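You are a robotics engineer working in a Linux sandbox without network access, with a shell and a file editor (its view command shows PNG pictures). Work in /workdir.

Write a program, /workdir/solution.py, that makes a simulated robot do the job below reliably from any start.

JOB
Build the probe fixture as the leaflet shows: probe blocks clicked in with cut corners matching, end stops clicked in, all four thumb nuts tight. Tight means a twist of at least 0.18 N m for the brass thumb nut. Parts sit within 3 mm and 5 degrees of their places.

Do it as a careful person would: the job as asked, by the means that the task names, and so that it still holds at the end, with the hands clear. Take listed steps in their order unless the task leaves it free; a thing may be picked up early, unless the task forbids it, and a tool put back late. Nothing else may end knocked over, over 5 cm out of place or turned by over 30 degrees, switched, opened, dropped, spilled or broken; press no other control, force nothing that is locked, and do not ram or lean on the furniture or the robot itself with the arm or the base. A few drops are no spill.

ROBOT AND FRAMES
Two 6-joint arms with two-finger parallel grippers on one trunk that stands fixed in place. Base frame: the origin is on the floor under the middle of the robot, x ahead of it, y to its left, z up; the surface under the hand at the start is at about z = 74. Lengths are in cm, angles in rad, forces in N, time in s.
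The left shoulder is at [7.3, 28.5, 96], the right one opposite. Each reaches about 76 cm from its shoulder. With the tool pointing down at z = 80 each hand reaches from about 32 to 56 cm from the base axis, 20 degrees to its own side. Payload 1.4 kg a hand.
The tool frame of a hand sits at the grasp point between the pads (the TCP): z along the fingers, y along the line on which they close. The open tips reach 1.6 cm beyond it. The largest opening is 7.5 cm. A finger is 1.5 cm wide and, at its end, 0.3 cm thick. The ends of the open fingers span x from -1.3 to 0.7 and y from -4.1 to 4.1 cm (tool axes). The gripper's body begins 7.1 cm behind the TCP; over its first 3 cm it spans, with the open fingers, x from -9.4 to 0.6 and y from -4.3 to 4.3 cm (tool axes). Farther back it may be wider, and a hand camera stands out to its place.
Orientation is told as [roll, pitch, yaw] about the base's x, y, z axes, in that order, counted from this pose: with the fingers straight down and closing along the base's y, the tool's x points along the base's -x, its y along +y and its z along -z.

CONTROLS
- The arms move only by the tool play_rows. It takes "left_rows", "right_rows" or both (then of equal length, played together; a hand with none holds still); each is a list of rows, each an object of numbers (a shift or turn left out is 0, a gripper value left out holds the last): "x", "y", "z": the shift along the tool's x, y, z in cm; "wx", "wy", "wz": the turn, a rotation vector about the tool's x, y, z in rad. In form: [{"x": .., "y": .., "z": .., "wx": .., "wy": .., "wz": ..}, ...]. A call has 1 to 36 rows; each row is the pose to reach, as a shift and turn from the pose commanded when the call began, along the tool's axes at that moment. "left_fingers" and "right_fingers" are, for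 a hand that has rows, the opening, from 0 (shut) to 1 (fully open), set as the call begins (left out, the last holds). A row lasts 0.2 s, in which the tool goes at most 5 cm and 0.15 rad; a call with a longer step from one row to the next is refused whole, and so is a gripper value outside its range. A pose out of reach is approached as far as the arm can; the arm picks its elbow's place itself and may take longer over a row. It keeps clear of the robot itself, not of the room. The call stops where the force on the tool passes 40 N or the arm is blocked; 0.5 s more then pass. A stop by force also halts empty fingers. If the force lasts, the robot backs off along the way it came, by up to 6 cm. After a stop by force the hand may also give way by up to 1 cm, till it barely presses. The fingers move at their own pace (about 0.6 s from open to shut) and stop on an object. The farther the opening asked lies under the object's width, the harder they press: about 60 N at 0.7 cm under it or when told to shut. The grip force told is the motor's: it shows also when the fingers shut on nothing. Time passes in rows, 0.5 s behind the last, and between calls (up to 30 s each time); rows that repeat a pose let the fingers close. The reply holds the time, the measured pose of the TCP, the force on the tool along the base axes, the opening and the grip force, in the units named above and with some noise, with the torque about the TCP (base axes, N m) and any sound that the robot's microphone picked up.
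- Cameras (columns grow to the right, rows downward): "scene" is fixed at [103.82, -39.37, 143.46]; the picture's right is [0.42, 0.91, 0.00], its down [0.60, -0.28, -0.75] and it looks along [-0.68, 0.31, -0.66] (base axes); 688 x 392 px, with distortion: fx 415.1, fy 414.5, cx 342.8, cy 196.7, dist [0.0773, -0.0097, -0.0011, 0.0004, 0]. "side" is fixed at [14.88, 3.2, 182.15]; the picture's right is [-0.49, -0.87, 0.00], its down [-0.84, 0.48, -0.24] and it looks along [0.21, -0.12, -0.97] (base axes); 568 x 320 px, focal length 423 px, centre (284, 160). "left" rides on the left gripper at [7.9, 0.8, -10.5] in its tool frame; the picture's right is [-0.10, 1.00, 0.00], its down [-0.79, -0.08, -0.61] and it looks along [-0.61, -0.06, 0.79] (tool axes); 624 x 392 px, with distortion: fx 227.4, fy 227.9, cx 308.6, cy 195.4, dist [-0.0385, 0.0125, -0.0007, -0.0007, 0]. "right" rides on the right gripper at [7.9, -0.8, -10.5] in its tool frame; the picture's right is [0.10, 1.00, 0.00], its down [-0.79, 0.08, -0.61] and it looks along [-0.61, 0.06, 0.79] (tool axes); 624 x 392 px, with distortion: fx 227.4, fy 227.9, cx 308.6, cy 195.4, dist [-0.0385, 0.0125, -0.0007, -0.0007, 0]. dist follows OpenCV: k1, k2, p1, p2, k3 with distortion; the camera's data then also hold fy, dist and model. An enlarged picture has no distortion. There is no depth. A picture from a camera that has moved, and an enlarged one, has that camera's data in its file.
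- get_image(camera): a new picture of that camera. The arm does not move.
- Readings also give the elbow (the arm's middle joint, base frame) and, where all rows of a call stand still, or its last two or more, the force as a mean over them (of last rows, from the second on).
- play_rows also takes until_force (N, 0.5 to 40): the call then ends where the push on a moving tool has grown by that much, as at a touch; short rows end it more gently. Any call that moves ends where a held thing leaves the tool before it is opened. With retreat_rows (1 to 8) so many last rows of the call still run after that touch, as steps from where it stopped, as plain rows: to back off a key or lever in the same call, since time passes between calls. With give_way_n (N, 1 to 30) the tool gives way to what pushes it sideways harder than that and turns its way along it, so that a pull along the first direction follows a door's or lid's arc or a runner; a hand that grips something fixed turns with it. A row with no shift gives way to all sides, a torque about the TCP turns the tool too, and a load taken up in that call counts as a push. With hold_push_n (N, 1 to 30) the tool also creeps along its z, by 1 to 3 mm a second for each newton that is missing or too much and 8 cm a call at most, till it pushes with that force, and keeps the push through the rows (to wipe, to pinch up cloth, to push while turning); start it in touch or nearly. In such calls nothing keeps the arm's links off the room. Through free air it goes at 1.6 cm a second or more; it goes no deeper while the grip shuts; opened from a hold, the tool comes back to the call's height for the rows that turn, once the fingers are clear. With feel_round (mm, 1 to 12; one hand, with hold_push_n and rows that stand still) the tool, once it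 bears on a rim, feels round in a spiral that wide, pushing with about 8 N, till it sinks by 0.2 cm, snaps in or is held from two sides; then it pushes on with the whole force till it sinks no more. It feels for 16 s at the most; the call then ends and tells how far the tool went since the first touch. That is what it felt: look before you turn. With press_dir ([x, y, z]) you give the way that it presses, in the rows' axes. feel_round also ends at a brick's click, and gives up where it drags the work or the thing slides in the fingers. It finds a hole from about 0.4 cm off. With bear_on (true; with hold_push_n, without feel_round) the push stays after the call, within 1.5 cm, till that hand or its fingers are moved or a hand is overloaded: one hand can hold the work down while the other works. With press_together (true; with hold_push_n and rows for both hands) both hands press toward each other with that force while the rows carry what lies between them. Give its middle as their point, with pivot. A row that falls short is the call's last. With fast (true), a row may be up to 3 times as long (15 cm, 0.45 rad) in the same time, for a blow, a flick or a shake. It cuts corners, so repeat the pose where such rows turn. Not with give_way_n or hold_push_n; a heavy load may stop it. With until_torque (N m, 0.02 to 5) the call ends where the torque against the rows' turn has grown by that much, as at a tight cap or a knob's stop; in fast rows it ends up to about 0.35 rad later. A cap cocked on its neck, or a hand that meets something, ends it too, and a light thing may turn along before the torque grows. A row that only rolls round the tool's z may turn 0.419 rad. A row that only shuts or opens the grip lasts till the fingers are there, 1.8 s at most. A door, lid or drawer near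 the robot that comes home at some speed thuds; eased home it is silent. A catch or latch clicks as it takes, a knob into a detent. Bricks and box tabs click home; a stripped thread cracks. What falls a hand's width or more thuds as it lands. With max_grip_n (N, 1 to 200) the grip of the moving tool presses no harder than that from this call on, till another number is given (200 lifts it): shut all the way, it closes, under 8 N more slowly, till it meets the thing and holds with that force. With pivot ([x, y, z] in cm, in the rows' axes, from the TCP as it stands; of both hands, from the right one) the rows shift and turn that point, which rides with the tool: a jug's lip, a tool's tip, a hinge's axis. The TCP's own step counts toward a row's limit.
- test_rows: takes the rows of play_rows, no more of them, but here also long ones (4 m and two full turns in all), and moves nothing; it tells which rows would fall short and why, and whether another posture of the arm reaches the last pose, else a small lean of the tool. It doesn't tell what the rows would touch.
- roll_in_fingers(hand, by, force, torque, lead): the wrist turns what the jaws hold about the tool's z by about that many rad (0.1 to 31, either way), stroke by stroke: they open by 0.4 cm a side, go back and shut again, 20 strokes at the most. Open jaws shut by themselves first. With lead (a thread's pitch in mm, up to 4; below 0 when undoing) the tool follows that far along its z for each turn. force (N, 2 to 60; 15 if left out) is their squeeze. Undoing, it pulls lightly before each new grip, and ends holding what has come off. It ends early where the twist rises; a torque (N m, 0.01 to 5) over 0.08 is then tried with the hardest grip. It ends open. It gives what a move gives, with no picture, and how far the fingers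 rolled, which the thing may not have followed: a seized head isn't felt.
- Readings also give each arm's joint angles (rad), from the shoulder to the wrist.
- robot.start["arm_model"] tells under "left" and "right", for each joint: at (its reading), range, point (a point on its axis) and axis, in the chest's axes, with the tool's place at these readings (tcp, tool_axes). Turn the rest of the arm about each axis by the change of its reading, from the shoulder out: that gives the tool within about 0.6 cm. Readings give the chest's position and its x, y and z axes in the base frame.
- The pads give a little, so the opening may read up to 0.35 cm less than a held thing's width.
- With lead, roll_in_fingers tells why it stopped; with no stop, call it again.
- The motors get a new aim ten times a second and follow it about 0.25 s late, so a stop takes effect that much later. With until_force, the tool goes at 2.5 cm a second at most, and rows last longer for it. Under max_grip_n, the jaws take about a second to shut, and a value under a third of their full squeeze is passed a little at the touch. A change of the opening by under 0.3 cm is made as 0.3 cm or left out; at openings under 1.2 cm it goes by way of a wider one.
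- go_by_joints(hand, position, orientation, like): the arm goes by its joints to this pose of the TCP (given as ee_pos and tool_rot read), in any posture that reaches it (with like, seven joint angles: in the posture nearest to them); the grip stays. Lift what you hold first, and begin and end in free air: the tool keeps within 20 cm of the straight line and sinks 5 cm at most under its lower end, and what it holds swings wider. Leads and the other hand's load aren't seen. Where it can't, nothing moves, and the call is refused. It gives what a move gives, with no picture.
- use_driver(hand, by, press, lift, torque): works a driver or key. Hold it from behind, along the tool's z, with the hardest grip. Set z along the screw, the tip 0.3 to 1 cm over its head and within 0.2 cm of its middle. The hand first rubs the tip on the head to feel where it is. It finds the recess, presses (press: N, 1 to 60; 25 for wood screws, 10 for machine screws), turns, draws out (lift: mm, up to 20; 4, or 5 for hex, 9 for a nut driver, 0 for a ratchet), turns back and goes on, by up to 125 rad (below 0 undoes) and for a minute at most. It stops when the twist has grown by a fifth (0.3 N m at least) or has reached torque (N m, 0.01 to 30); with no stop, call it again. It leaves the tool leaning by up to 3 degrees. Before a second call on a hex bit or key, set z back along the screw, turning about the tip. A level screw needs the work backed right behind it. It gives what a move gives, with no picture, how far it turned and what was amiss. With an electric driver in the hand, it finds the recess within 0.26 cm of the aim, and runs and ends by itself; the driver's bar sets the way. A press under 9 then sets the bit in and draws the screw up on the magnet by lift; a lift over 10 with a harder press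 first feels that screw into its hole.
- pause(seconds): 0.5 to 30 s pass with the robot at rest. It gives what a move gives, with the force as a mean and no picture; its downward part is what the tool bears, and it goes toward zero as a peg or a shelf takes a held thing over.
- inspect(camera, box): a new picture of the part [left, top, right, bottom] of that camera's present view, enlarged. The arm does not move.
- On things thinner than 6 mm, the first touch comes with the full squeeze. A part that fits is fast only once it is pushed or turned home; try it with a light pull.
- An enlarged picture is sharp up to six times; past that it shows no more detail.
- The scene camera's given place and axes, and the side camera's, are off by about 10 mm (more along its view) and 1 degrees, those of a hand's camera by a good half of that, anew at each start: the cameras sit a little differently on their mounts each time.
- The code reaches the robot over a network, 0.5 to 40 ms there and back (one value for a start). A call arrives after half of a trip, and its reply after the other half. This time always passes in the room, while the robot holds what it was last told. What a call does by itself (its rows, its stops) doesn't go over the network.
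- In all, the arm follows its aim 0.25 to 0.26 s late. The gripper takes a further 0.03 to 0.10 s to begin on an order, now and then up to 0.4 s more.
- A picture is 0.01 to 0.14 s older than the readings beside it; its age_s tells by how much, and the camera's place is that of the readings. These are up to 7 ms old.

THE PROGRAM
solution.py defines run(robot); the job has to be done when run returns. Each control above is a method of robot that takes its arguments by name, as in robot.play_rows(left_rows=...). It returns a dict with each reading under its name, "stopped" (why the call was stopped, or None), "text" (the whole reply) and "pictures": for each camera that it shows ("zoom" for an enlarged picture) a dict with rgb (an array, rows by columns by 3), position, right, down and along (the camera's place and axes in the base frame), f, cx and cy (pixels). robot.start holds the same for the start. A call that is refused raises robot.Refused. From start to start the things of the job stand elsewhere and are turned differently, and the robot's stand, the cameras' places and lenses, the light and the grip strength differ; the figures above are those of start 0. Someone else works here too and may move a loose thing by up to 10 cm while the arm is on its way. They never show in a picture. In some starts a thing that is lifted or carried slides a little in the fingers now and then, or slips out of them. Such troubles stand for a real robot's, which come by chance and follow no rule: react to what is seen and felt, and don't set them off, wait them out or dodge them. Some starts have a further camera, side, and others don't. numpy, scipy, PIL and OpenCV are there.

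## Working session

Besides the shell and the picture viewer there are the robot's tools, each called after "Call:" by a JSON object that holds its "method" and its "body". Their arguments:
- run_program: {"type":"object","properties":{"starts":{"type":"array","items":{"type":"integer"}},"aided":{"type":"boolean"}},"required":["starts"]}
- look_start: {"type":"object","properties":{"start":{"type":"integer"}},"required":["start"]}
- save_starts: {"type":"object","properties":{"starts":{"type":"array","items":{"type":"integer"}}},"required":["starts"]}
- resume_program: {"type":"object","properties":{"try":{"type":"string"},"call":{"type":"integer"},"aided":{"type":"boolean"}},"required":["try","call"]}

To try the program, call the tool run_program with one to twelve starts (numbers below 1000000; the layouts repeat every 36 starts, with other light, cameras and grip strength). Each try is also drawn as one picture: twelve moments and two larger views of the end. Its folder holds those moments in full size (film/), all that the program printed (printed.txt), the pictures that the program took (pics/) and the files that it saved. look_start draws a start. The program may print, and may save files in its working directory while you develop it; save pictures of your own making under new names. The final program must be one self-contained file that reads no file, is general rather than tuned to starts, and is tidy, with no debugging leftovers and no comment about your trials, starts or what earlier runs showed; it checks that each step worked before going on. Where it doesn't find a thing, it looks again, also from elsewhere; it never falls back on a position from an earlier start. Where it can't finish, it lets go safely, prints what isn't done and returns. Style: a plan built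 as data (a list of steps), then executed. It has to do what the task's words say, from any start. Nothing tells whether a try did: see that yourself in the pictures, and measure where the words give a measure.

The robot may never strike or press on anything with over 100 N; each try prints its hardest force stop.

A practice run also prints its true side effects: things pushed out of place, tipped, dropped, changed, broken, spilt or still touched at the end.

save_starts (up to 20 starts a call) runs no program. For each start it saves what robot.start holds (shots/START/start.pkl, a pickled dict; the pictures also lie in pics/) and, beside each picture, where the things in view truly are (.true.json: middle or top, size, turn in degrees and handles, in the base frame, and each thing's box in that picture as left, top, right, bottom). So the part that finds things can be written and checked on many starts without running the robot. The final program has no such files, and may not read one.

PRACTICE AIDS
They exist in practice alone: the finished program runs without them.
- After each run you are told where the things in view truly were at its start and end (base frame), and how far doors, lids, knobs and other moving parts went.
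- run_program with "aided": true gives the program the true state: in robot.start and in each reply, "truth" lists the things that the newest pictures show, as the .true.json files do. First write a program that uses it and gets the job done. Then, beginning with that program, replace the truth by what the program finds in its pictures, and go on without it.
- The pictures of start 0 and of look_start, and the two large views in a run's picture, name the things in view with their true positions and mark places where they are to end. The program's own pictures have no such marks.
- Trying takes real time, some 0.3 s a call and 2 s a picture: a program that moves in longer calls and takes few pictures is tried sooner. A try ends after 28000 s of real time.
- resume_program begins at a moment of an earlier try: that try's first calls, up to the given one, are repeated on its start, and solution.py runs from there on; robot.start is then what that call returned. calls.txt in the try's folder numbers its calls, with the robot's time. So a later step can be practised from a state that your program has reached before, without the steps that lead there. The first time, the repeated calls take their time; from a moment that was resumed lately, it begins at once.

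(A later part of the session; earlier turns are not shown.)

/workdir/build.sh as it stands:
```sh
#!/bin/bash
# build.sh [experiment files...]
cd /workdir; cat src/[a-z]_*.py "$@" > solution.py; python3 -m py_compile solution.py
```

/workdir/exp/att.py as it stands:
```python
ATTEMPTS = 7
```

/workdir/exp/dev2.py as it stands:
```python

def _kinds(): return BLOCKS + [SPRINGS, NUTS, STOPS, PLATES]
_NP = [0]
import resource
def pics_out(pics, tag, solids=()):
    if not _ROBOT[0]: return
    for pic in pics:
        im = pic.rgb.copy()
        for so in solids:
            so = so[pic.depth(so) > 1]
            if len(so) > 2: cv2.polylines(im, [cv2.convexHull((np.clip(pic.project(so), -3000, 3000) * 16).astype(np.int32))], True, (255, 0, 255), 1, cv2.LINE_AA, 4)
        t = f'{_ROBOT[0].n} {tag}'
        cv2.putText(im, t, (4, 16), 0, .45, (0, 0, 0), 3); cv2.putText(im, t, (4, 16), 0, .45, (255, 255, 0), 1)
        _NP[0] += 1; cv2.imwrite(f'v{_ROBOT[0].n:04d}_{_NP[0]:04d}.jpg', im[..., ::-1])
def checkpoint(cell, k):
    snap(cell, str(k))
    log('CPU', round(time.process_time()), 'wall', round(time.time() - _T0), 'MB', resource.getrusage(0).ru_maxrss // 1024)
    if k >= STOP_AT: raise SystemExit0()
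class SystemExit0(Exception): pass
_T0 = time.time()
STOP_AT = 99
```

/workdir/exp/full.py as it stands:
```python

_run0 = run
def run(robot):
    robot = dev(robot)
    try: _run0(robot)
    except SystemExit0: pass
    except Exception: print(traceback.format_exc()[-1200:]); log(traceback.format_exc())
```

```bash
cd /workdir && cat dry.py dryall; cat src/b_shapes.py; sed -n 1,80p src/g_parts.py
```

```text
"""dry run of the whole plan with ideal arms: python3 dry.py [-v] starts..."""
exec(open('/workdir/lib.py').read())
import time,traceback
VERB='-v' in sys.argv
EV=[]
def log(*a):
    if VERB:print('   ',*a)
    if a[0] in('pick','TROUBLE','no grasp','goal','run down','arc'):EV.append(a)
class Rob:
    class Refused(Exception):pass
def _follow(s,postures,speed=1.0,push=0.0,opening=None,**o):
    if (s.slack(np.array(postures))<0).any():raise Trouble('the way is out of reach')
    if 'until_torque' in o:return 'torque'
    s.q=np.array(postures[-1])
    if opening is not None:s.width=opening
def _step(s,T,point=PAD):
    q=s.joints(T)
    if s.slack(q)<0:raise Trouble('the way is out of reach')
    s.q=q;return np.zeros(3)
W=[2.5]
def _grip(s,opening,rows=1,**o):s.width=opening if opening else W[0]
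Arm.follow=_follow;Arm.step_to=_step;Arm.grip=_grip;Arm.relax=lambda s:setattr(s,'aim',s.read);Arm.push=lambda s,f:None
Cell.sight=lambda s,a:setattr(a.held,'T',a.tool@a.hand) if a.held else None
Cell.see=lambda s,*a,**k:True
def _examine(s,part):
    if part.kind is not PLATES and not part.sure:s.look_from(part.middle,part,(0.7,0.95),lambda w:0*w[:,0])
    part.sure=part.keyed=True
Cell.examine=_examine
Cell.search=lambda s,*a:None
def check_hold(cell,arm):
    arm.held.T=arm.tool@arm.hand;return True
_grasp=grasp
def grasp(cell,part,move):
    W[0]=move.width;return _grasp(cell,part,move)
def enter(cell,arm,goal,mouth):
    touch_down(cell,arm,goal,mouth,np.zeros(2),1);arm.step_to(goal@inv(arm.hand));return True
def press(arm):arm.latched=True
def holds_fast(arm):return True
_rd=run_down
def run_down(*a):
    W[0]=2.56;return _rd(*a)
def snapdir(s):return [d for d in sorted(glob.glob(f'/workdir/runs/03[4-9]_start{s}')) if os.path.exists(d+'/snap_ex.pkl')][-1]
def load(s):
    c=restore(snapdir(s)+'/snap_ex.pkl',Rob())
    for a in c.arms:a.correction=np.eye(4);a.reply={a.name+'_gripper_force':0}
    return c
def dry(s):
    c=load(s);t0=time.process_time();out=[]
    for k,st in enumerate(PLAN):
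        del EV[:]
        if VERB:print(k,st.task)
        tr=carry_out(c,st)
        picks=[e for e in EV if e[0]=='pick'];costs=[float(e[3].split()[1])*(-1 if e[-1] else 1) for e in picks];trs=[str(e[3]) for e in EV if e[0]=='TROUBLE']
        gs=[e[1] for e in EV if e[0]=='goal']
        if tr or trs or len(picks)>1 or max(costs+gs+[0])>7:
            out.append(f"  {k} {st.kind.name.split()[-1 if st.kind not in BLOCKS else 0]} {'FAIL' if tr else ''} {costs} {[float(g) for g in gs if g>3] or ''} {sorted(set(trs)) or ''} {[e[2].round(1).tolist() for e in EV if e[0]=='no grasp'][:1] or ''}")
        if tr:
            for a in c.arms:
                if a.held:a.held.T=shift(0,100,0);a.held=None
            goal=c.named(st.carrier).T@shift(*st.place)
            cand=[p for p in c.parts(st.kind) if not p.fixed]
            if cand:p=max(cand,key=lambda p:p.failures);p.T=goal;p.fixed=True
            for a in c.arms:
                c.out=[];a.q=a.joints(a.model.mount @ pose(tool_turn(-a.side * 0.45, 0.2), (28, -a.side * 12, 100 - a.root[2, 3])))
    print(f'{s} (L{s%36}) cpu {time.process_time()-t0:.0f}');print('\n'.join(out),flush=True)
if __name__=='__main__' and 'dry.py' in sys.argv[0]:
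    ATTEMPTS=2
    for s in [int(a) for a in sys.argv[1:] if a[0]!='-']:
        try:dry(s)
        except Exception:print(s,traceback.format_exc()[-700:])
#!/bin/bash
cd /workdir; export OMP_NUM_THREADS=1
L=${@:-$(ls runs/03[4-9]*/snap_ex.pkl | sed 's/.*start//;s/\/.*//' | sort -nu)}
echo $L | tr ' ' '\n' | xargs -P2 -I{} sh -c 'python3 dry.py {} > tmp/dry_{}.txt 2>&1'
for s in $L; do cat tmp/dry_$s.txt; done | grep -v '^$' | cut -c1-220


# ---------------------------------------------------------------- shapes of the kit and the gripper

TABLE_HEIGHT = 74.0
BOARD_TOP, SOCKET_TOP, POST_TOP = 1.8, 2.65, 5.9
BOARD = box(16.0, 23.0, BOARD_TOP - 0.6, BOARD_TOP)
DOTS = [(-3.3, -4.9), (-3.3, 4.9), (3.3, -4.9), (3.3, 4.9)]
SOCKETS = [(-3.3, -1.95), (-3.3, 1.95), (3.3, -1.95), (3.3, 1.95)]
POSTS = [(5.8, 9.2), (5.8, -9.2), (-5.8, 9.2), (-5.8, -9.2)]
BASE = ([box(16.0, 23.0, 0, BOARD_TOP)] + [keyed(2.55, 3.35, 0.62, BOARD_TOP, SOCKET_TOP, at) for at in SOCKETS]
        + [cylinder(0.4, BOARD_TOP, POST_TOP, at) for at in POSTS])

TRAY_TOP = 0.7
TRAY_COLUMNS = (-8.25, -2.75, 2.75, 8.25)
TRAY = ([box(22.6, 22.6, 0, TRAY_TOP)] + [box(2.9, 3.7, TRAY_TOP, 1.4, (8.25, y)) for y in TRAY_COLUMNS]
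        + [box(2.4, 1.6, TRAY_TOP, 1.4, (2.5, y)) for y in TRAY_COLUMNS]
        + [cylinder(0.33, TRAY_TOP, 1.5, (x, y)) for x in (-8.25, -3.0) for y in TRAY_COLUMNS])

LEAFLET_LEAN = 30 * DEG
LEAFLET = box(1.0, 42.6, 0, 30.3, (0.2, 0))

PLATE_TOP = 0.6
POCKETS = [(3.3, 5.25), (3.3, -5.25), (-3.3, 5.25), (-3.3, -5.25)]
PLATE = ([box(14.6, 21.4, 0, PLATE_TOP), box(1.35, 6.9, PLATE_TOP, 2.6)]
         + [box(2.06, 1.38, PLATE_TOP, 1.3, at) for at in POCKETS])

BLOCK = [keyed(2.04, 2.86, 0.48, 0, 0.75), box(2.6, 3.4, 0.75, 1.9), box(1.8, 3.1, 1.9, 3.0)]
SPRING = [cylinder(0.7, 0, 2.6)]
NUT = [cylinder(0.8, 0, 0.95), cylinder(1.28, 0.95, 2.0)]
STOP = [box(1.6, 0.9, 0, 0.7), box(2.1, 1.3, 0.7, 2.0)]

# A finger's sections from its end back: z, rear x, front x, thickness.
FINGER = np.array([[1.6, -0.8, 0.7, 0.28], [-1.0, -3.5, 0.65, 0.79], [-4.2, -7.5, 0.65, 2.15],
                   [-4.7, -9.55, 0.65, 2.25], [-7.1, -9.55, 0.65, 2.25]])
# The rim of a finger's end as its own camera sees it, from the outer face round to the rear edge.
FINGER_RIM = np.array([[0.62, 1.1, -1.7], [0.62, 0.79, -1.0], [0.68, 0.28, 1.6], [0.7, 0.0, 1.6],
                       [-0.58, 0.0, 1.6], [-1.6, 0.0, 0.5]])


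def finger_solid(width, side, sections):
    return np.array([[x, side * (width / 2 + t), z] for z, rear, front, thick in sections
                     for x in (rear, front) for t in (0, thick)])


def gripper_solids(width):
    """Convex pieces of the gripper in the tool's frame."""
    fingers = [finger_solid(width, side, FINGER[i:i + 2]) for side in (-1, 1) for i in range(len(FINGER) - 1)]
    return fingers + [box(10.4, max(8.8, width + 4.6), -9.0, -5.9, (-4.4, 0))]


@functools.lru_cache(maxsize=64)
def gripper_points(width):
    """Balls (places and radii, in the tool's frame) that stand for the gripper, its camera and the wrist."""
    balls = []
    for z in (1.6, 1.3, 1.0, 0.65, 0.3, -0.1, -0.6, -1.2, -1.9, -2.7, -3.7, -4.8, -6.0):
        rear, front, thick = (np.interp(-z, -FINGER[:, 0], column) for column in FINGER[:, 1:].T)
        radius = 0.0 if z > 0.5 else thick / 2
        xs = np.linspace(rear + radius, front - radius, int((front - rear) / max(0.35, 0.8 * thick)) + 2)
        balls += [(x, side * (width / 2 + t), z, radius) for x in xs for side in (-1, 1)
                  for t in {radius, thick - radius}]
    balls += [(x, y, -7.4, 1.5) for x in np.linspace(-8.4, -0.5, 5) for y in np.linspace(-3.4, 3.4, 5)]
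    balls += [(-4.4, 0, z, radius) for z, radius in ((-11, 3.4), (-14, 3.6), (-17, 4.2), (-20.5, 4.4), (-24, 4.4))]
    balls += [(8.7, y, -11.4, 1.9) for y in (-0.8, 0.8)] + [(x, 0, -12.8, 1.9) for x in (0.5, 3.0, 5.5)]
    balls = np.array(balls)
    return balls[:, :3], balls[:, 3] + 0.05 * np.maximum(0.5 - balls[:, 2], 0)


# ---------------------------------------------------------------- the loose parts and how they lie

@dataclass(eq=False)
class Kind:
    """A kind of part.  Its frame has the origin under its middle and z up, as it is to be fitted."""
    name: str
    solids: list
    colours: list           # for each solid: its channel, or None if it doesn't show as a surface
    rounding: float         # radius of the main solid's edges
    lookalikes: list        # turns about the main solid's middle that leave it looking the same
    symmetries: list        # turns about the main solid's middle that give the same part
    closings: tuple         # the tool's yaws, in the part's frame, at which the fingers can take it
    main: int = 1
    bore: float = 0.0       # radius of a hole along z
    count: int = 4
    grip: float = 200.0     # the hardest squeeze for it, N
    weight: float = 0.0     # N, where it matters to the arm
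    blur: float = 0.15      # how far a picture may misplace it when it is in the fingers

    @property
    def colour(self):
        return self.colours[self.main]

    @property
    def middle(self):
        return (self.solids[self.main].min(0) + self.solids[self.main].max(0)) / 2

    @property
    def corners(self):
        return np.concatenate(self.solids)

    def points(self):
        """Its corners and some points of its faces."""
        return np.concatenate([self.corners] + [Hull.of(solid).points[::12] for solid in self.solids])

    @property
    def round(self):
        return len(self.symmetries) > 2

    def copies(self, T):
        """All poses in which the part is just as it is at T."""
        return T @ np.array([about(self.middle, R) for R in self.symmetries])

    def attitudes(self):
        """Orientations, spread over all there are, in which the coloured solids look different."""
        shown = np.concatenate([s for s, c in zip(self.solids, self.colours) if c == self.colour]) - self.middle
        ways = sorted((w for w in itertools.product((0, 1, -1), repeat=3) if any(w)), key=lambda w: np.abs(w).sum())
        probes = unit(np.array(ways) + [0.3, 0.1, 0.2])
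        turns, shapes = [], np.zeros((1, len(probes)))
        for way, yaw in itertools.product(ways, np.arange(24) * 15 * DEG):
            R = rot_z(yaw) @ turn_between(np.add(way, [1e-6, 0, 0]), UP)
            shape = (shown @ R.T @ probes.T).max(0)
            if np.abs(shapes - shape).max(1).min() > 0.12:
                turns.append(R)
                shapes = np.r_[shapes, shape[None]]
        return np.array(turns)


HALF_TURNS = [np.eye(3), rot_z(math.pi), rot_x(math.pi), rot_y(math.pi)]
ALL_ROUND = list(rot_z(np.arange(24) * 15 * DEG))
BLOCKS = [Kind(colour + " probe block", BLOCK, ["black", colour, None], 0.08, HALF_TURNS, HALF_TURNS[:1],
               (0, 90, 180, 270), count=1) for colour in ("green", "blue", "yellow", "red")]
SPRINGS = Kind("spring", SPRING, ["wire"], 0.0, [np.eye(3)], ALL_ROUND + [rot_y(math.pi) @ R for R in ALL_ROUND], (0,), 0,
               grip=20, blur=0.25)
NUTS = Kind("thumb nut", NUT, ["brass", "brass"], 0.12, [np.eye(3), rot_x(math.pi)], ALL_ROUND, (0,), bore=0.42, grip=35)
STOPS = Kind("end stop", STOP, ["orange", "orange"], 0.08, [rot_x(k * math.pi / 2) for k in range(4)], HALF_TURNS[:2], (0, 90))
PLATES = Kind("floating plate", PLATE, [], 0.0, [], HALF_TURNS[:2], (0, 90), count=1, weight=1.5, blur=0.0)
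WARM = [BLOCKS[2], NUTS, STOPS]     # kinds whose colours may be taken for one another
LOOKS = [BLOCKS[:1], BLOCKS[1:2], BLOCKS[3:], WARM, [SPRINGS]]
GROUNDS = ("tray", "base", PLATES.name)
LETTERING = box(1.6, 17, BOARD_TOP, BOARD_TOP, (-7.0, 0))
BOARD_SIDES = [box(0, 23, 0, BOARD_TOP, (x, 0)) for x in (-8, 8)] + [box(16, 0, 0, BOARD_TOP, (0, y)) for y in (-11.5, 11.5)]
DECOYS = {"base": {"orange": BASE, "brass": BASE, "yellow": BASE[1:5],
                   "wire": BASE[1:] + BOARD_SIDES + [LETTERING] + [ring(0.7, BOARD_TOP, at) for at in DOTS]},
          "tray": {"wire": TRAY[1:]}, PLATES.name: {"wire": PLATE}}
```

```bash
cd /workdir && for d in runs/037_start*; do grep CPU $d/log.txt | tail -1; done; sed -i 's/Arm.push=lambda s,f:None/Arm.push=lambda s,*f:None/' dry.py; time ./dryall 43 49 47 45 58 48
```

```text
[2106 3092s] CPU 187 wall 8363 MB 330
[1856 2980s] CPU 200 wall 8437 MB 317
[1461 2391s] CPU 216 wall 6714 MB 328
[1833 2767s] CPU 177 wall 7446 MB 334
[1175 1903s] CPU 139 wall 5848 MB 337
[1643 2553s] CPU 205 wall 7060 MB 360
[1766 2652s] CPU 240 wall 7052 MB 368
[390 512s] CPU 100 wall 1049 MB 376
[1234 1636s] CPU 148 wall 3673 MB 323
[1720 2795s] CPU 265 wall 7399 MB 336
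[1322 2152s] CPU 158 wall 6357 MB 316
[1691 2636s] CPU 155 wall 7114 MB 323
43 (L7) cpu 127
  0 green  [14.5] [3.4]  
  3 red  [4.1, 0.5]   
  4 spring  [12.7, 7.4]   
  13 stop  [-15.8, 9.0, 0.3]   
  16 stop  [-17.4, 9.4, 0.7]   
49 (L13) cpu 92
  1 blue  [7.1, 2.7]   
  2 yellow  [-13.4, 2.7]   
  3 red  [8.5] [8.2]  
  5 spring  [-15.6, 2.6]   
  6 spring  [7.6]   
  7 spring  [-14.7, 1.4]   
47 (L11) cpu 83
  1 blue  [4.9, 0.7]   
  3 red  [10.7, 6.5] [8.2]  
  7 spring  [-14.0, 1.5]   
45 (L9) cpu 76
  2 yellow  [12.8, 8.6, 1.7]   
  3 red  [7.4] [8.0]  
  5 spring  [10.3]   
58 (L22) cpu 90
  2 yellow  [13.4, 8.8, 2.0]   
48 (L12) cpu 70
  1 blue  [6.3] [7.8]  
  3 red  [8.5] [8.2]  
  4 spring  [10.1]   
  9 nut  [7.2, 2.9]   
real	4m37.620s
user	8m58.539s
sys	0m2.407s
```

```bash
cd /workdir && cp -r src old/src_041 && ./build.sh exp/dev.py exp/dev2.py exp/att.py exp/full.py
```

```text
(no output)
```

Call:
{"method": "run_program", "body": {"starts": [113,120,121,140,109,110,114,116,118,119,122,130]}}

```text
start 113: the program ran to its end; ended at 2168 s after 1321 calls; force stops 0; side effects: none; picture: runs/041_start113/film.png
truly, at the start (base frame, cm): white floating plate middle [43.8, 22.9, 75.3], turned -62.0 degrees; steel spring middle [40.3, -38.9, 76.0], turned 39.0 degrees; steel spring middle [65.6, -31.1, 75.3], turned 73.0 degrees; steel spring middle [39.8, -54.1, 75.3], turned -175.0 degrees; steel spring middle [28.5, -27.6, 75.3], turned 177.0 degrees; red probe block middle [51.0, -37.3, 76.3], turned -90.0 degrees; yellow probe block middle [26.6, -5.1, 75.5], turned -130.0 degrees; blue probe block middle [51.0, -31.8, 76.3], turned -90.0 degrees; green probe block middle [68.2, -39.9, 75.5], turned -179.0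 degrees; brass thumb nut middle [33.0, -12.3, 75.0], turned 72.0 degrees; orange end stop middle [45.2, -26.3, 75.8], turned -90.0 degrees; brass thumb nut middle [34.8, -31.8, 75.7], turned -90.0 degrees; orange end stop middle [45.2, -31.8, 75.8], turned -90.0 degrees; brass thumb nut middle [34.8, -37.3, 75.7], turned -90.0 degrees; orange end stop middle [44.8, -39.6, 75.3], turned 128.0 degrees; brass thumb nut middle [40.6, -48.7, 75.0], turned 152.0 degrees
truly, at the end (base frame, cm): white floating plate middle [45.1, -7.0, 79.7], turned -90.0 degrees; steel spring middle [50.8, -16.3, 77.1], turned 71.0 degrees; steel spring middle [51.0, 2.2, 77.1], turned 155.0 degrees; steel spring middle [39.2, -16.1, 77.1], turned -170.0 degrees; steel spring middle [39.2, 2.2, 77.1], turned 148.0 degrees; red probe block middle [48.4, -5.1, 77.4], turned -90.0 degrees; yellow probe block middle [48.3, -9.0, 77.4], turned -90.0 degrees; blue probe block middle [41.8, -5.0, 77.4], turned -90.0 degrees; green probe block middle [41.7, -8.9, 77.4], turned -90.0 degrees; brass thumb nut middle [50.9, 2.2, 80.0], turned 153.0 degrees; orange end stop middle [41.8, -1.7, 80.1], turned -91.0 degrees; brass thumb nut middle [39.3, 2.2, 80.0], turned 74.0 degrees; orange end stop middle [41.7, -12.3, 80.1], turned 89.0 degrees; brass thumb nut middle [50.8, -16.2, 80.0], turned 20.0 degrees; orange end stop middle [48.3, -12.4, 80.1], turned -90.0 degrees; brass thumb nut middle [39.2, -16.2, 80.0], turned -92.0 degrees
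The probe fixture is built.

start 120: the program ran to its end; ended at 2466 s after 1583 calls; force stops 0; side effects: none; picture: runs/041_start120/film.png
truly, at the start (base frame, cm): white floating plate middle [47.0, 27.4, 75.3], turned -154.0 degrees; steel spring middle [71.3, -29.6, 75.3], turned 36.0 degrees; steel spring middle [37.3, -25.1, 75.3], turned 128.0 degrees; steel spring middle [38.2, -32.5, 75.3], turned 110.0 degrees; steel spring middle [68.9, -34.4, 75.3], turned 15.0 degrees; red probe block middle [61.0, -32.2, 76.3], turned -90.0 degrees; yellow probe block middle [40.6, -4.7, 75.5], turned -137.0 degrees; blue probe block middle [61.0, -26.7, 76.3], turned -90.0 degrees; green probe block middle [70.7, -41.1, 75.5], turned -175.0 degrees; brass thumb nut middle [56.1, -16.9, 75.0], turned 131.0 degrees; orange end stop middle [55.2, -21.2, 75.8], turned -90.0 degrees; brass thumb nut middle [44.8, -26.7, 75.7], turned -90.0 degrees; orange end stop middle [55.2, -26.7, 75.8], turned -90.0 degrees; brass thumb nut middle [44.8, -32.2, 75.7], turned -90.0 degrees; orange end stop middle [55.2, -32.2, 75.8], turned -90.0 degrees; brass thumb nut middle [54.6, -44.9, 75.0], turned 108.0 degrees
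truly, at the end (base frame, cm): white floating plate middle [55.1, -2.0, 79.7], turned 90.0 degrees; steel spring middle [60.9, 7.2, 77.1], turned 119.0 degrees; steel spring middle [49.2, 7.2, 77.1], turned 163.0 degrees; steel spring middle [49.3, -11.1, 77.1], turned -167.0 degrees; steel spring middle [60.8, -11.2, 77.1], turned 57.0 degrees; red probe block middle [58.4, 0.0, 77.4], turned -90.0 degrees; yellow probe block middle [58.4, -3.9, 77.4], turned -90.0 degrees; blue probe block middle [51.8, 0.0, 77.4], turned -90.0 degrees; green probe block middle [51.8, -3.9, 77.4], turned -90.0 degrees; brass thumb nut middle [60.9, 7.2, 80.0], turned 7.0 degrees; orange end stop middle [51.8, 3.3, 80.1], turned -90.0 degrees; brass thumb nut middle [60.8, -11.2, 80.0], turned -72.0 degrees; orange end stop middle [58.4, -7.3, 80.1], turned -90.0 degrees; brass thumb nut middle [49.2, -11.2, 80.0], turned 170.0 degrees; orange end stop middle [58.4, 3.3, 80.1], turned -90.0 degrees; brass thumb nut middle [49.3, 7.2, 80.0], turned -24.0 degrees
The probe fixture is built.

start 121: the program ran to its end; ended at 3692 s after 2685 calls; force stops 0; side effects: none; picture: runs/041_start121/film.png
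truly, at the start (base frame, cm): white floating plate middle [49.7, 34.3, 75.3], turned -77.0 degrees; steel spring middle [74.9, -41.6, 75.3], turned -13.0 degrees; steel spring middle [74.6, -29.9, 75.3], turned -134.0 degrees; steel spring middle [44.1, -20.3, 76.0], turned -145.0 degrees; steel spring middle [72.7, -36.5, 75.3], turned -164.0 degrees; red probe block middle [61.0, -32.3, 76.3], turned -90.0 degrees; yellow probe block middle [65.0, -18.7, 76.0], turned 146.0 degrees; blue probe block middle [64.0, -26.6, 76.2], turned 69.0 degrees; green probe block middle [43.8, -43.4, 75.5], turned -52.0 degrees; brass thumb nut middle [36.0, -23.1, 75.0], turned -150.0 degrees; orange end stop middle [55.2, -21.3, 75.8], turned -90.0 degrees; brass thumb nut middle [47.1, -26.1, 75.7], turned -168.0 degrees; orange end stop middle [55.2, -26.8, 75.8], turned -90.0 degrees; brass thumb nut middle [49.8, -32.2, 75.7], turned 96.0 degrees; orange end stop middle [55.2, -32.3, 75.8], turned -90.0 degrees; brass thumb nut middle [36.0, -34.0, 75.0], turned -108.0 degrees
truly, at the end (base frame, cm): white floating plate middle [54.9, -2.2, 79.7], turned -90.0 degrees; steel spring middle [49.1, -11.4, 77.1], turned 87.0 degrees; steel spring middle [60.7, -11.5, 77.1], turned -12.0 degrees; steel spring middle [60.8, 6.9, 77.1], turned -92.0 degrees; red probe block middle [58.3, -0.2, 77.4], turned -90.0 degrees; yellow probe block middle [58.3, -4.1, 77.4], turned -90.0 degrees; blue probe block middle [51.7, -0.2, 77.4], turned -90.0 degrees; green probe block middle [51.7, -4.1, 77.4], turned -90.0 degrees; brass thumb nut middle [49.2, -11.4, 80.0], turned -92.0 degrees; orange end stop middle [58.2, -7.5, 80.1], turned -90.0 degrees; brass thumb nut middle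 [60.8, 7.0, 80.0], turned -121.0 degrees; orange end stop middle [51.7, 3.1, 80.1], turned -90.0 degrees; brass thumb nut middle [60.8, -11.4, 80.0], turned -74.0 degrees; orange end stop middle [58.3, 3.1, 80.1], turned -90.0 degrees; brass thumb nut middle [49.2, 7.0, 80.0], turned -75.0 degrees; orange end stop middle [51.6, -7.5, 80.1], turned -90.0 degrees
The probe fixture is built.

start 140: the program ran to its end; ended at 2915 s after 1985 calls; force stops 1, the hardest at 40 N; side effects: none; picture: runs/041_start140/film.png
truly, at the start (base frame, cm): white floating plate middle [54.2, 41.0, 75.3], turned -117.0 degrees; steel spring middle [65.7, -23.1, 76.0], turned -72.0 degrees; steel spring middle [49.1, 18.4, 75.3], turned 159.0 degrees; steel spring middle [46.9, 6.0, 75.3], turned -98.0 degrees; steel spring middle [50.2, -12.2, 76.0], turned 32.0 degrees; red probe block middle [63.1, -16.5, 76.3], turned -87.0 degrees; yellow probe block middle [44.5, 12.3, 75.5], turned -151.0 degrees; blue probe block middle [62.9, -11.0, 76.3], turned -87.0 degrees; green probe block middle [51.1, -33.5, 75.5], turned 168.0 degrees; brass thumb nut middle [41.0, 6.3, 75.0], turned -77.0 degrees; orange end stop middle [56.8, -5.8, 75.8], turned -87.0 degrees; brass thumb nut middle [46.7, -11.9, 75.7], turned -87.0 degrees; orange end stop middle [57.1, -11.3, 75.8], turned -87.0 degrees; brass thumb nut middle [47.0, -17.4, 75.7], turned -87.0 degrees; orange end stop middle [57.4, -16.8, 75.8], turned -87.0 degrees; brass thumb nut middle [48.7, -25.7, 75.7], turned 172.0 degrees
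truly, at the end (base frame, cm): white floating plate middle [59.9, 12.9, 79.7], turned -90.0 degrees; steel spring middle [54.1, 3.7, 77.1], turned -24.0 degrees; steel spring middle [54.3, 22.2, 77.1], turned 165.0 degrees; steel spring middle [65.8, 3.7, 77.1], turned -40.0 degrees; steel spring middle [65.8, 22.1, 77.1], turned 84.0 degrees; red probe block middle [63.3, 14.8, 77.4], turned -90.0 degrees; yellow probe block middle [63.3, 10.9, 77.4], turned -90.0 degrees; blue probe block middle [56.7, 14.9, 77.4], turned -90.0 degrees; green probe block middle [56.7, 11.0, 77.4], turned -90.0 degrees; brass thumb nut middle [54.1, 3.7, 80.0], turned 14.0 degrees; orange end stop middle [63.3, 18.2, 80.1], turned -91.0 degrees; brass thumb nut middle [65.8, 22.1, 80.0], turned 83.0 degrees; orange end stop middle [63.2, 7.6, 80.1], turned -90.0 degrees; brass thumb nut middle [65.7, 3.7, 80.0], turned 16.0 degrees; orange end stop middle [56.7, 18.2, 80.1], turned -89.0 degrees; brass thumb nut middle [54.2, 22.1, 80.0], turned 8.0 degrees
The probe fixture is built.

start 109: the program ran to its end; ended at 2409 s after 1575 calls; force stops 0; side effects: none; picture: runs/041_start109/film.png
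truly, at the start (base frame, cm): white floating plate middle [48.4, 24.8, 75.3], turned 117.0 degrees; steel spring middle [69.5, -27.4, 75.3], turned 116.0 degrees; steel spring middle [36.2, -36.0, 75.3], turned 96.0 degrees; steel spring middle [46.3, -19.6, 76.0], turned -13.0 degrees; steel spring middle [53.2, -44.8, 75.3], turned -180.0 degrees; red probe block middle [61.0, -32.3, 76.3], turned -90.0 degrees; yellow probe block middle [38.8, -11.7, 75.5], turned 1.0 degrees; blue probe block middle [61.0, -26.8, 76.3], turned -90.0 degrees; green probe block middle [65.3, -45.9, 75.5], turned -161.0 degrees; brass thumb nut middle [42.2, 0.6, 75.0], turned -161.0 degrees; orange end stop middle [55.2, -21.3, 75.8], turned -90.0 degrees; brass thumb nut middle [44.8, -26.7, 75.7], turned -90.0 degrees; orange end stop middle [55.2, -26.8, 75.8], turned -90.0 degrees; brass thumb nut middle [44.8, -32.2, 75.7], turned -90.0 degrees; orange end stop middle [55.2, -32.3, 75.8], turned -90.0 degrees; brass thumb nut middle [38.8, -43.1, 75.0], turned 62.0 degrees
truly, at the end (base frame, cm): white floating plate middle [55.0, -2.0, 79.7], turned 90.0 degrees; steel spring middle [49.2, 7.2, 77.1], turned -175.0 degrees; steel spring middle [60.9, -11.2, 77.1], turned 66.0 degrees; steel spring middle [60.8, 7.2, 77.1], turned 20.0 degrees; steel spring middle [49.3, -11.2, 77.1], turned -165.0 degrees; red probe block middle [58.3, -0.1, 77.4], turned -90.0 degrees; yellow probe block middle [58.3, -4.0, 77.4], turned -90.0 degrees; blue probe block middle [51.7, -0.1, 77.4], turned -90.0 degrees; green probe block middle [51.7, -4.0, 77.4], turned -90.0 degrees; brass thumb nut middle [49.2, 7.2, 80.0], turned 48.0 degrees; orange end stop middle [51.7, -7.3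, 80.1], turned -90.0 degrees; brass thumb nut middle [49.2, -11.2, 80.0], turned -33.0 degrees; orange end stop middle [51.7, 3.3, 80.1], turned -90.0 degrees; brass thumb nut middle [60.8, 7.2, 80.0], turned 25.0 degrees; orange end stop middle [58.3, -7.3, 80.1], turned -90.0 degrees; brass thumb nut middle [60.8, -11.2, 80.0], turned 136.0 degrees
The probe fixture is built.

start 110: the program ran to its end; ended at 2302 s after 1398 calls; force stops 0; side effects: none; picture: runs/041_start110/film.png
truly, at the start (base frame, cm): white floating plate middle [44.3, 39.1, 75.3], turned 81.0 degrees; steel spring middle [25.9, -22.8, 75.3], turned -1.0 degrees; steel spring middle [58.6, -9.4, 75.3], turned -166.0 degrees; steel spring middle [59.7, -17.6, 75.3], turned -156.0 degrees; steel spring middle [36.7, -34.0, 75.3], turned -71.0 degrees; red probe block middle [51.0, -22.3, 76.3], turned -90.0 degrees; yellow probe block middle [33.4, 6.0, 75.5], turned -61.0 degrees; blue probe block middle [51.0, -16.8, 76.3], turned -90.0 degrees; green probe block middle [43.8, -33.8, 75.3], turned -2.0 degrees; brass thumb nut middle [26.2, -3.2, 75.0], turned -38.0 degrees; orange end stop middle [45.2, -11.3, 75.8], turned -90.0 degrees; brass thumb nut middle [34.8, -16.7, 75.7], turned -90.0 degrees; orange end stop middle [45.2, -16.8, 75.8], turned -90.0 degrees; brass thumb nut middle [41.2, -23.8, 75.7], turned 84.0 degrees; orange end stop middle [45.2, -22.3, 75.8], turned -90.0 degrees; brass thumb nut middle [26.9, -29.8, 75.0], turned 101.0 degrees
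truly, at the end (base frame, cm): white floating plate middle [45.0, 8.0, 79.7], turned -90.0 degrees; steel spring middle [39.1, 17.1, 77.1], turned -15.0 degrees; steel spring middle [50.7, 17.1, 77.1], turned 148.0 degrees; steel spring middle [50.7, -1.3, 77.1], turned -120.0 degrees; steel spring middle [39.2, -1.2, 77.1], turned -71.0 degrees; red probe block middle [48.3, 9.9, 77.4], turned -90.0 degrees; yellow probe block middle [48.2, 6.0, 77.4], turned -89.0 degrees; blue probe block middle [41.7, 9.9, 77.4], turned -90.0 degrees; green probe block middle [41.6, 6.0, 77.4], turned -90.0 degrees; brass thumb nut middle [50.8, 17.1, 80.0], turned -161.0 degrees; orange end stop middle [41.7, 2.7, 80.1], turned -90.0 degrees; brass thumb nut middle [39.2, 17.2, 80.0], turned 10.0 degrees; orange end stop middle [41.7, 13.3, 80.1], turned -90.0 degrees; brass thumb nut middle [50.7, -1.3, 80.0], turned 153.0 degrees; orange end stop middle [48.3, 2.7, 80.1], turned -90.0 degrees; brass thumb nut middle [39.1, -1.2, 80.0], turned -129.0 degrees
The probe fixture is built.

start 114: the program ran to its end; ended at 2682 s after 1621 calls; force stops 0; side effects: none; picture: runs/041_start114/film.png
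truly, at the start (base frame, cm): white floating plate middle [38.3, 27.0, 75.3], turned 94.0 degrees; steel spring middle [34.9, -16.4, 75.3], turned -115.0 degrees; steel spring middle [28.9, -25.1, 75.3], turned 116.0 degrees; steel spring middle [33.7, -8.9, 75.3], turned 166.0 degrees; steel spring middle [57.5, -17.5, 75.3], turned -111.0 degrees; red probe block middle [51.0, -32.3, 76.3], turned -90.0 degrees; yellow probe block middle [28.9, -7.2, 75.5], turned 65.0 degrees; blue probe block middle [51.0, -26.8, 76.3], turned -90.0 degrees; green probe block middle [63.3, -34.7, 75.5], turned -122.0 degrees; brass thumb nut middle [25.7, -15.5, 75.0], turned -70.0 degrees; orange end stop middle [45.2, -21.3, 75.8], turned -90.0 degrees; brass thumb nut middle [34.8, -26.7, 75.7], turned -90.0 degrees; orange end stop middle [44.9, -24.0, 75.3], turned -4.0 degrees; brass thumb nut middle [34.8, -32.2, 75.7], turned -90.0 degrees; orange end stop middle [45.2, -32.3, 75.8], turned -90.0 degrees; brass thumb nut middle [31.8, -47.7, 75.0], turned -158.0 degrees
truly, at the end (base frame, cm): white floating plate middle [45.0, -1.9, 79.7], turned 90.0 degrees; steel spring middle [50.7, -11.1, 77.1], turned -104.0 degrees; steel spring middle [39.2, 7.2, 77.1], turned 74.0 degrees; steel spring middle [50.7, 7.3, 77.1], turned -164.0 degrees; steel spring middle [39.2, -11.2, 77.1], turned -52.0 degrees; red probe block middle [48.3, 0.0, 77.4], turned -90.0 degrees; yellow probe block middle [48.3, -3.9, 77.4], turned -90.0 degrees; blue probe block middle [41.7, 0.0, 77.4], turned -90.0 degrees; green probe block middle [41.7, -3.9, 77.4], turned -90.0 degrees; brass thumb nut middle [50.8, -11.1, 80.0], turned 32.0 degrees; orange end stop middle [41.7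, -7.3, 80.1], turned 90.0 degrees; brass thumb nut middle [39.2, -11.1, 80.0], turned 34.0 degrees; orange end stop middle [41.7, 3.3, 80.1], turned 91.0 degrees; brass thumb nut middle [50.8, 7.3, 80.0], turned 0.0 degrees; orange end stop middle [48.3, -7.2, 80.1], turned -90.0 degrees; brass thumb nut middle [39.2, 7.3, 80.0], turned 19.0 degrees
The probe fixture is built.

start 116: the program ran to its end; ended at 2391 s after 1517 calls; force stops 0; side effects: none; picture: runs/041_start116/film.png
truly, at the start (base frame, cm): white floating plate middle [47.9, 30.0, 75.3], turned -10.0 degrees; steel spring middle [26.9, -13.1, 75.3], turned -27.0 degrees; steel spring middle [31.8, 2.3, 75.3], turned 83.0 degrees; steel spring middle [28.8, -37.3, 75.3], turned -101.0 degrees; steel spring middle [30.3, -40.9, 74.7], turned -79.0 degrees; red probe block middle [51.0, -32.3, 76.3], turned -90.0 degrees; yellow probe block middle [44.7, -16.9, 75.9], turned 137.0 degrees; blue probe block middle [51.0, -26.8, 76.3], turned -90.0 degrees; green probe block middle [42.4, -49.4, 75.5], turned -18.0 degrees; brass thumb nut middle [26.6, 4.5, 75.0], turned 35.0 degrees; orange end stop middle [45.2, -21.3, 75.8], turned -90.0 degrees; brass thumb nut middle [34.8, -26.8, 75.7], turned -90.0 degrees; orange end stop middle [45.2, -26.8, 75.8], turned -90.0 degrees; brass thumb nut middle [34.8, -32.3, 75.7], turned -90.0 degrees; orange end stop middle [45.2, -32.3, 75.8], turned -90.0 degrees; brass thumb nut middle [50.4, -50.8, 75.0], turned -94.0 degrees
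truly, at the end (base frame, cm): white floating plate middle [45.0, -1.9, 79.7], turned -90.0 degrees; steel spring middle [50.8, -11.2, 77.1], turned 22.0 degrees; steel spring middle [50.9, 7.2, 77.1], turned 156.0 degrees; steel spring middle [39.2, 7.3, 77.1], turned 21.0 degrees; steel spring middle [39.1, -11.1, 77.1], turned -106.0 degrees; red probe block middle [48.3, 0.0, 77.4], turned -90.0 degrees; yellow probe block middle [48.3, -3.9, 77.4], turned -90.0 degrees; blue probe block middle [41.7, 0.0, 77.4], turned -90.0 degrees; green probe block middle [41.7, -3.9, 77.4], turned -90.0 degrees; brass thumb nut middle [39.2, 7.2, 80.0], turned -109.0 degrees; orange end stop middle [41.7, 3.4, 80.1], turned -90.0 degrees; brass thumb nut middle [50.8, -11.1, 80.0], turned 46.0 degrees; orange end stop middle [48.3, -7.2, 80.1], turned 90.0 degrees; brass thumb nut middle [50.8, 7.3, 80.0], turned 7.0 degrees; orange end stop middle [48.3, 3.4, 80.1], turned -90.0 degrees; brass thumb nut middle [39.2, -11.2, 80.0], turned 55.0 degrees
The probe fixture is built.

start 118: the program ran to its end; ended at 2505 s after 1599 calls; force stops 0; side effects: none; picture: runs/041_start118/film.png
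truly, at the start (base frame, cm): white floating plate middle [47.1, 37.1, 75.3], turned 159.0 degrees; steel spring middle [43.9, -30.6, 76.0], turned 135.0 degrees; steel spring middle [62.6, -29.3, 75.3], turned -141.0 degrees; steel spring middle [33.2, -3.5, 75.3], turned 179.0 degrees; steel spring middle [58.6, -43.7, 75.3], turned -39.0 degrees; red probe block middle [56.0, -27.3, 76.3], turned -90.0 degrees; yellow probe block middle [51.2, -10.5, 75.7], turned 17.0 degrees; blue probe block middle [56.0, -21.8, 76.3], turned -90.0 degrees; green probe block middle [68.2, -34.6, 75.5], turned -160.0 degrees; brass thumb nut middle [36.5, 4.3, 75.0], turned -16.0 degrees; orange end stop middle [50.2, -16.3, 75.8], turned -90.0 degrees; brass thumb nut middle [39.8, -21.8, 75.7], turned -90.0 degrees; orange end stop middle [50.2, -21.8, 75.8], turned -90.0 degrees; brass thumb nut middle [45.4, -26.0, 75.8], turned -129.0 degrees; orange end stop middle [50.2, -27.3, 75.8], turned -90.0 degrees; brass thumb nut middle [49.2, -47.7, 75.0], turned -131.0 degrees
truly, at the end (base frame, cm): white floating plate middle [50.1, 3.0, 79.7], turned 90.0 degrees; steel spring middle [44.2, -6.1, 77.1], turned 132.0 degrees; steel spring middle [55.7, -6.2, 77.1], turned -70.0 degrees; steel spring middle [55.8, 12.1, 77.1], turned -151.0 degrees; steel spring middle [44.2, 12.2, 77.1], turned 81.0 degrees; red probe block middle [53.3, 4.9, 77.4], turned -90.0 degrees; yellow probe block middle [53.3, 1.0, 77.5], turned -91.0 degrees; blue probe block middle [46.7, 5.0, 77.4], turned -90.0 degrees; green probe block middle [46.7, 1.1, 77.4], turned -91.0 degrees; brass thumb nut middle [55.8, 12.2, 80.0], turned 65.0 degrees; orange end stop middle [46.7, -2.3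, 80.1], turned -90.0 degrees; brass thumb nut middle [44.2, 12.2, 80.0], turned 117.0 degrees; orange end stop middle [46.8, 8.3, 80.1], turned -91.0 degrees; brass thumb nut middle [55.8, -6.2, 80.0], turned -32.0 degrees; orange end stop middle [53.3, -2.3, 80.1], turned -90.0 degrees; brass thumb nut middle [44.2, -6.2, 80.0], turned 31.0 degrees
The probe fixture is built.

start 119: the program ran to its end; ended at 2451 s after 1588 calls; force stops 0; side effects: none; picture: runs/041_start119/film.png
truly, at the start (base frame, cm): white floating plate middle [56.1, 34.7, 75.3], turned 110.0 degrees; steel spring middle [66.3, 11.8, 75.3], turned -159.0 degrees; steel spring middle [37.3, -16.7, 75.3], turned -152.0 degrees; steel spring middle [74.7, -23.7, 75.3], turned -147.0 degrees; steel spring middle [36.4, -7.7, 75.3], turned 72.0 degrees; red probe block middle [61.0, -22.3, 76.3], turned -90.0 degrees; yellow probe block middle [38.4, -2.9, 75.5], turned -34.0 degrees; blue probe block middle [61.0, -16.8, 76.3], turned -90.0 degrees; green probe block middle [43.6, -29.4, 76.2], turned -152.0 degrees; brass thumb nut middle [40.6, 2.1, 75.0], turned 91.0 degrees; orange end stop middle [55.2, -11.3, 75.8], turned -90.0 degrees; brass thumb nut middle [44.8, -16.8, 75.7], turned -90.0 degrees; orange end stop middle [55.2, -16.8, 75.8], turned -90.0 degrees; brass thumb nut middle [44.8, -22.3, 75.7], turned -90.0 degrees; orange end stop middle [55.2, -22.3, 75.8], turned -90.0 degrees; brass thumb nut middle [59.7, -41.3, 75.0], turned 147.0 degrees
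truly, at the end (base frame, cm): white floating plate middle [55.0, 8.0, 79.7], turned 90.0 degrees; steel spring middle [60.9, 17.2, 77.1], turned -130.0 degrees; steel spring middle [49.2, 17.2, 77.1], turned -152.0 degrees; steel spring middle [49.2, -1.3, 77.1], turned 132.0 degrees; steel spring middle [60.8, -1.3, 77.1], turned 132.0 degrees; red probe block middle [58.3, 9.9, 77.4], turned -90.0 degrees; yellow probe block middle [58.3, 6.0, 77.4], turned -90.0 degrees; blue probe block middle [51.7, 9.9, 77.4], turned -90.0 degrees; green probe block middle [51.7, 6.0, 77.4], turned -90.0 degrees; brass thumb nut middle [49.2, 17.2, 80.0], turned 156.0 degrees; orange end stop middle [58.3, 13.3, 80.1], turned -90.0 degrees; brass thumb nut middle [60.8, 17.2, 80.0], turned 107.0 degrees; orange end stop middle [58.3, 2.7, 80.1], turned -90.0 degrees; brass thumb nut middle [60.8, -1.2, 80.0], turned -42.0 degrees; orange end stop middle [51.7, 13.3, 80.1], turned -90.0 degrees; brass thumb nut middle [49.2, -1.2, 80.0], turned -60.0 degrees
The probe fixture is built.

start 122: the program ran to its end; ended at 2428 s after 1515 calls; force stops 0; side effects: none; picture: runs/041_start122/film.png
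truly, at the start (base frame, cm): white floating plate middle [52.0, 37.9, 75.3], turned 179.0 degrees; steel spring middle [33.7, -15.3, 76.0], turned 10.0 degrees; steel spring middle [56.5, 0.8, 75.3], turned -51.0 degrees; steel spring middle [58.1, -22.4, 75.3], turned -176.0 degrees; steel spring middle [25.7, -5.4, 75.3], turned 83.0 degrees; red probe block middle [51.0, -27.3, 76.3], turned -90.0 degrees; yellow probe block middle [42.9, -11.3, 75.8], turned 25.0 degrees; blue probe block middle [51.0, -21.8, 76.3], turned -90.0 degrees; green probe block middle [38.1, -41.3, 75.5], turned 124.0 degrees; brass thumb nut middle [32.1, 2.2, 75.0], turned -25.0 degrees; orange end stop middle [45.2, -16.3, 75.8], turned -90.0 degrees; brass thumb nut middle [34.8, -21.8, 75.7], turned -90.0 degrees; orange end stop middle [45.2, -21.8, 75.8], turned -90.0 degrees; brass thumb nut middle [34.8, -27.3, 75.7], turned -90.0 degrees; orange end stop middle [45.2, -27.3, 75.8], turned -90.0 degrees; brass thumb nut middle [27.2, -33.2, 75.0], turned 163.0 degrees
truly, at the end (base frame, cm): white floating plate middle [45.0, 3.1, 79.7], turned 89.0 degrees; steel spring middle [39.2, -6.2, 77.1], turned 11.0 degrees; steel spring middle [50.9, 12.1, 77.1], turned -76.0 degrees; steel spring middle [50.7, -6.2, 77.1], turned -162.0 degrees; steel spring middle [39.3, 12.3, 77.1], turned 89.0 degrees; red probe block middle [48.3, 5.0, 77.4], turned -90.0 degrees; yellow probe block middle [48.3, 1.1, 77.4], turned -90.0 degrees; blue probe block middle [41.7, 5.0, 77.4], turned -90.0 degrees; green probe block middle [41.7, 1.1, 77.4], turned -91.0 degrees; brass thumb nut middle [50.9, 12.2, 80.0], turned 78.0 degrees; orange end stop middle [48.3, -2.3, 80.1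], turned -91.0 degrees; brass thumb nut middle [39.3, 12.3, 80.0], turned 157.0 degrees; orange end stop middle [41.7, -2.2, 80.1], turned -90.0 degrees; brass thumb nut middle [50.8, -6.2, 80.0], turned 107.0 degrees; orange end stop middle [41.8, 8.4, 80.1], turned -91.0 degrees; brass thumb nut middle [39.2, -6.1, 80.0], turned -63.0 degrees
The probe fixture is built.

start 130: the program ran to its end; ended at 3017 s after 1768 calls; force stops 0; side effects: none; picture: runs/041_start130/film.png
truly, at the start (base frame, cm): white floating plate middle [42.7, 32.7, 75.3], turned 99.0 degrees; steel spring middle [35.3, 11.4, 75.3], turned -81.0 degrees; steel spring middle [30.6, -17.4, 75.3], turned 174.0 degrees; steel spring middle [62.7, -30.1, 75.3], turned -11.0 degrees; steel spring middle [48.1, -44.9, 75.3], turned 103.0 degrees; red probe block middle [56.0, -27.3, 76.3], turned -90.0 degrees; yellow probe block middle [55.4, -10.3, 75.3], turned 6.0 degrees; blue probe block middle [56.0, -21.7, 76.3], turned -90.0 degrees; green probe block middle [56.0, -32.8, 76.3], turned -90.0 degrees; brass thumb nut middle [36.3, -2.4, 75.0], turned 129.0 degrees; orange end stop middle [50.2, -16.3, 75.8], turned -90.0 degrees; brass thumb nut middle [39.8, -21.7, 75.7], turned -90.0 degrees; orange end stop middle [50.2, -21.8, 75.8], turned -90.0 degrees; brass thumb nut middle [43.2, -27.2, 75.7], turned 34.0 degrees; orange end stop middle [50.2, -27.3, 75.8], turned -90.0 degrees; brass thumb nut middle [45.6, -37.0, 75.2], turned 159.0 degrees
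truly, at the end (base frame, cm): white floating plate middle [50.1, 3.0, 79.7], turned -90.0 degrees; steel spring middle [55.8, 12.2, 77.1], turned -27.0 degrees; steel spring middle [44.3, 12.2, 77.1], turned 138.0 degrees; steel spring middle [55.9, -6.2, 77.1], turned 38.0 degrees; steel spring middle [44.3, -6.1, 77.1], turned 103.0 degrees; red probe block middle [53.3, 5.0, 77.4], turned -90.0 degrees; yellow probe block middle [53.3, 1.1, 77.4], turned -90.0 degrees; blue probe block middle [46.7, 5.0, 77.4], turned -90.0 degrees; green probe block middle [46.7, 1.1, 77.4], turned -90.0 degrees; brass thumb nut middle [55.8, 12.2, 80.0], turned 22.0 degrees; orange end stop middle [46.8, 8.3, 80.1], turned -90.0 degrees; brass thumb nut middle [55.8, -6.2, 80.0], turned -31.0 degrees; orange end stop middle [53.3, -2.3, 80.1], turned -90.0 degrees; brass thumb nut middle [44.2, 12.2, 80.0], turned -110.0 degrees; orange end stop middle [46.7, -2.3, 80.1], turned -90.0 degrees; brass thumb nut middle [44.2, -6.2, 80.0], turned 132.0 degrees
The probe fixture is built.
```

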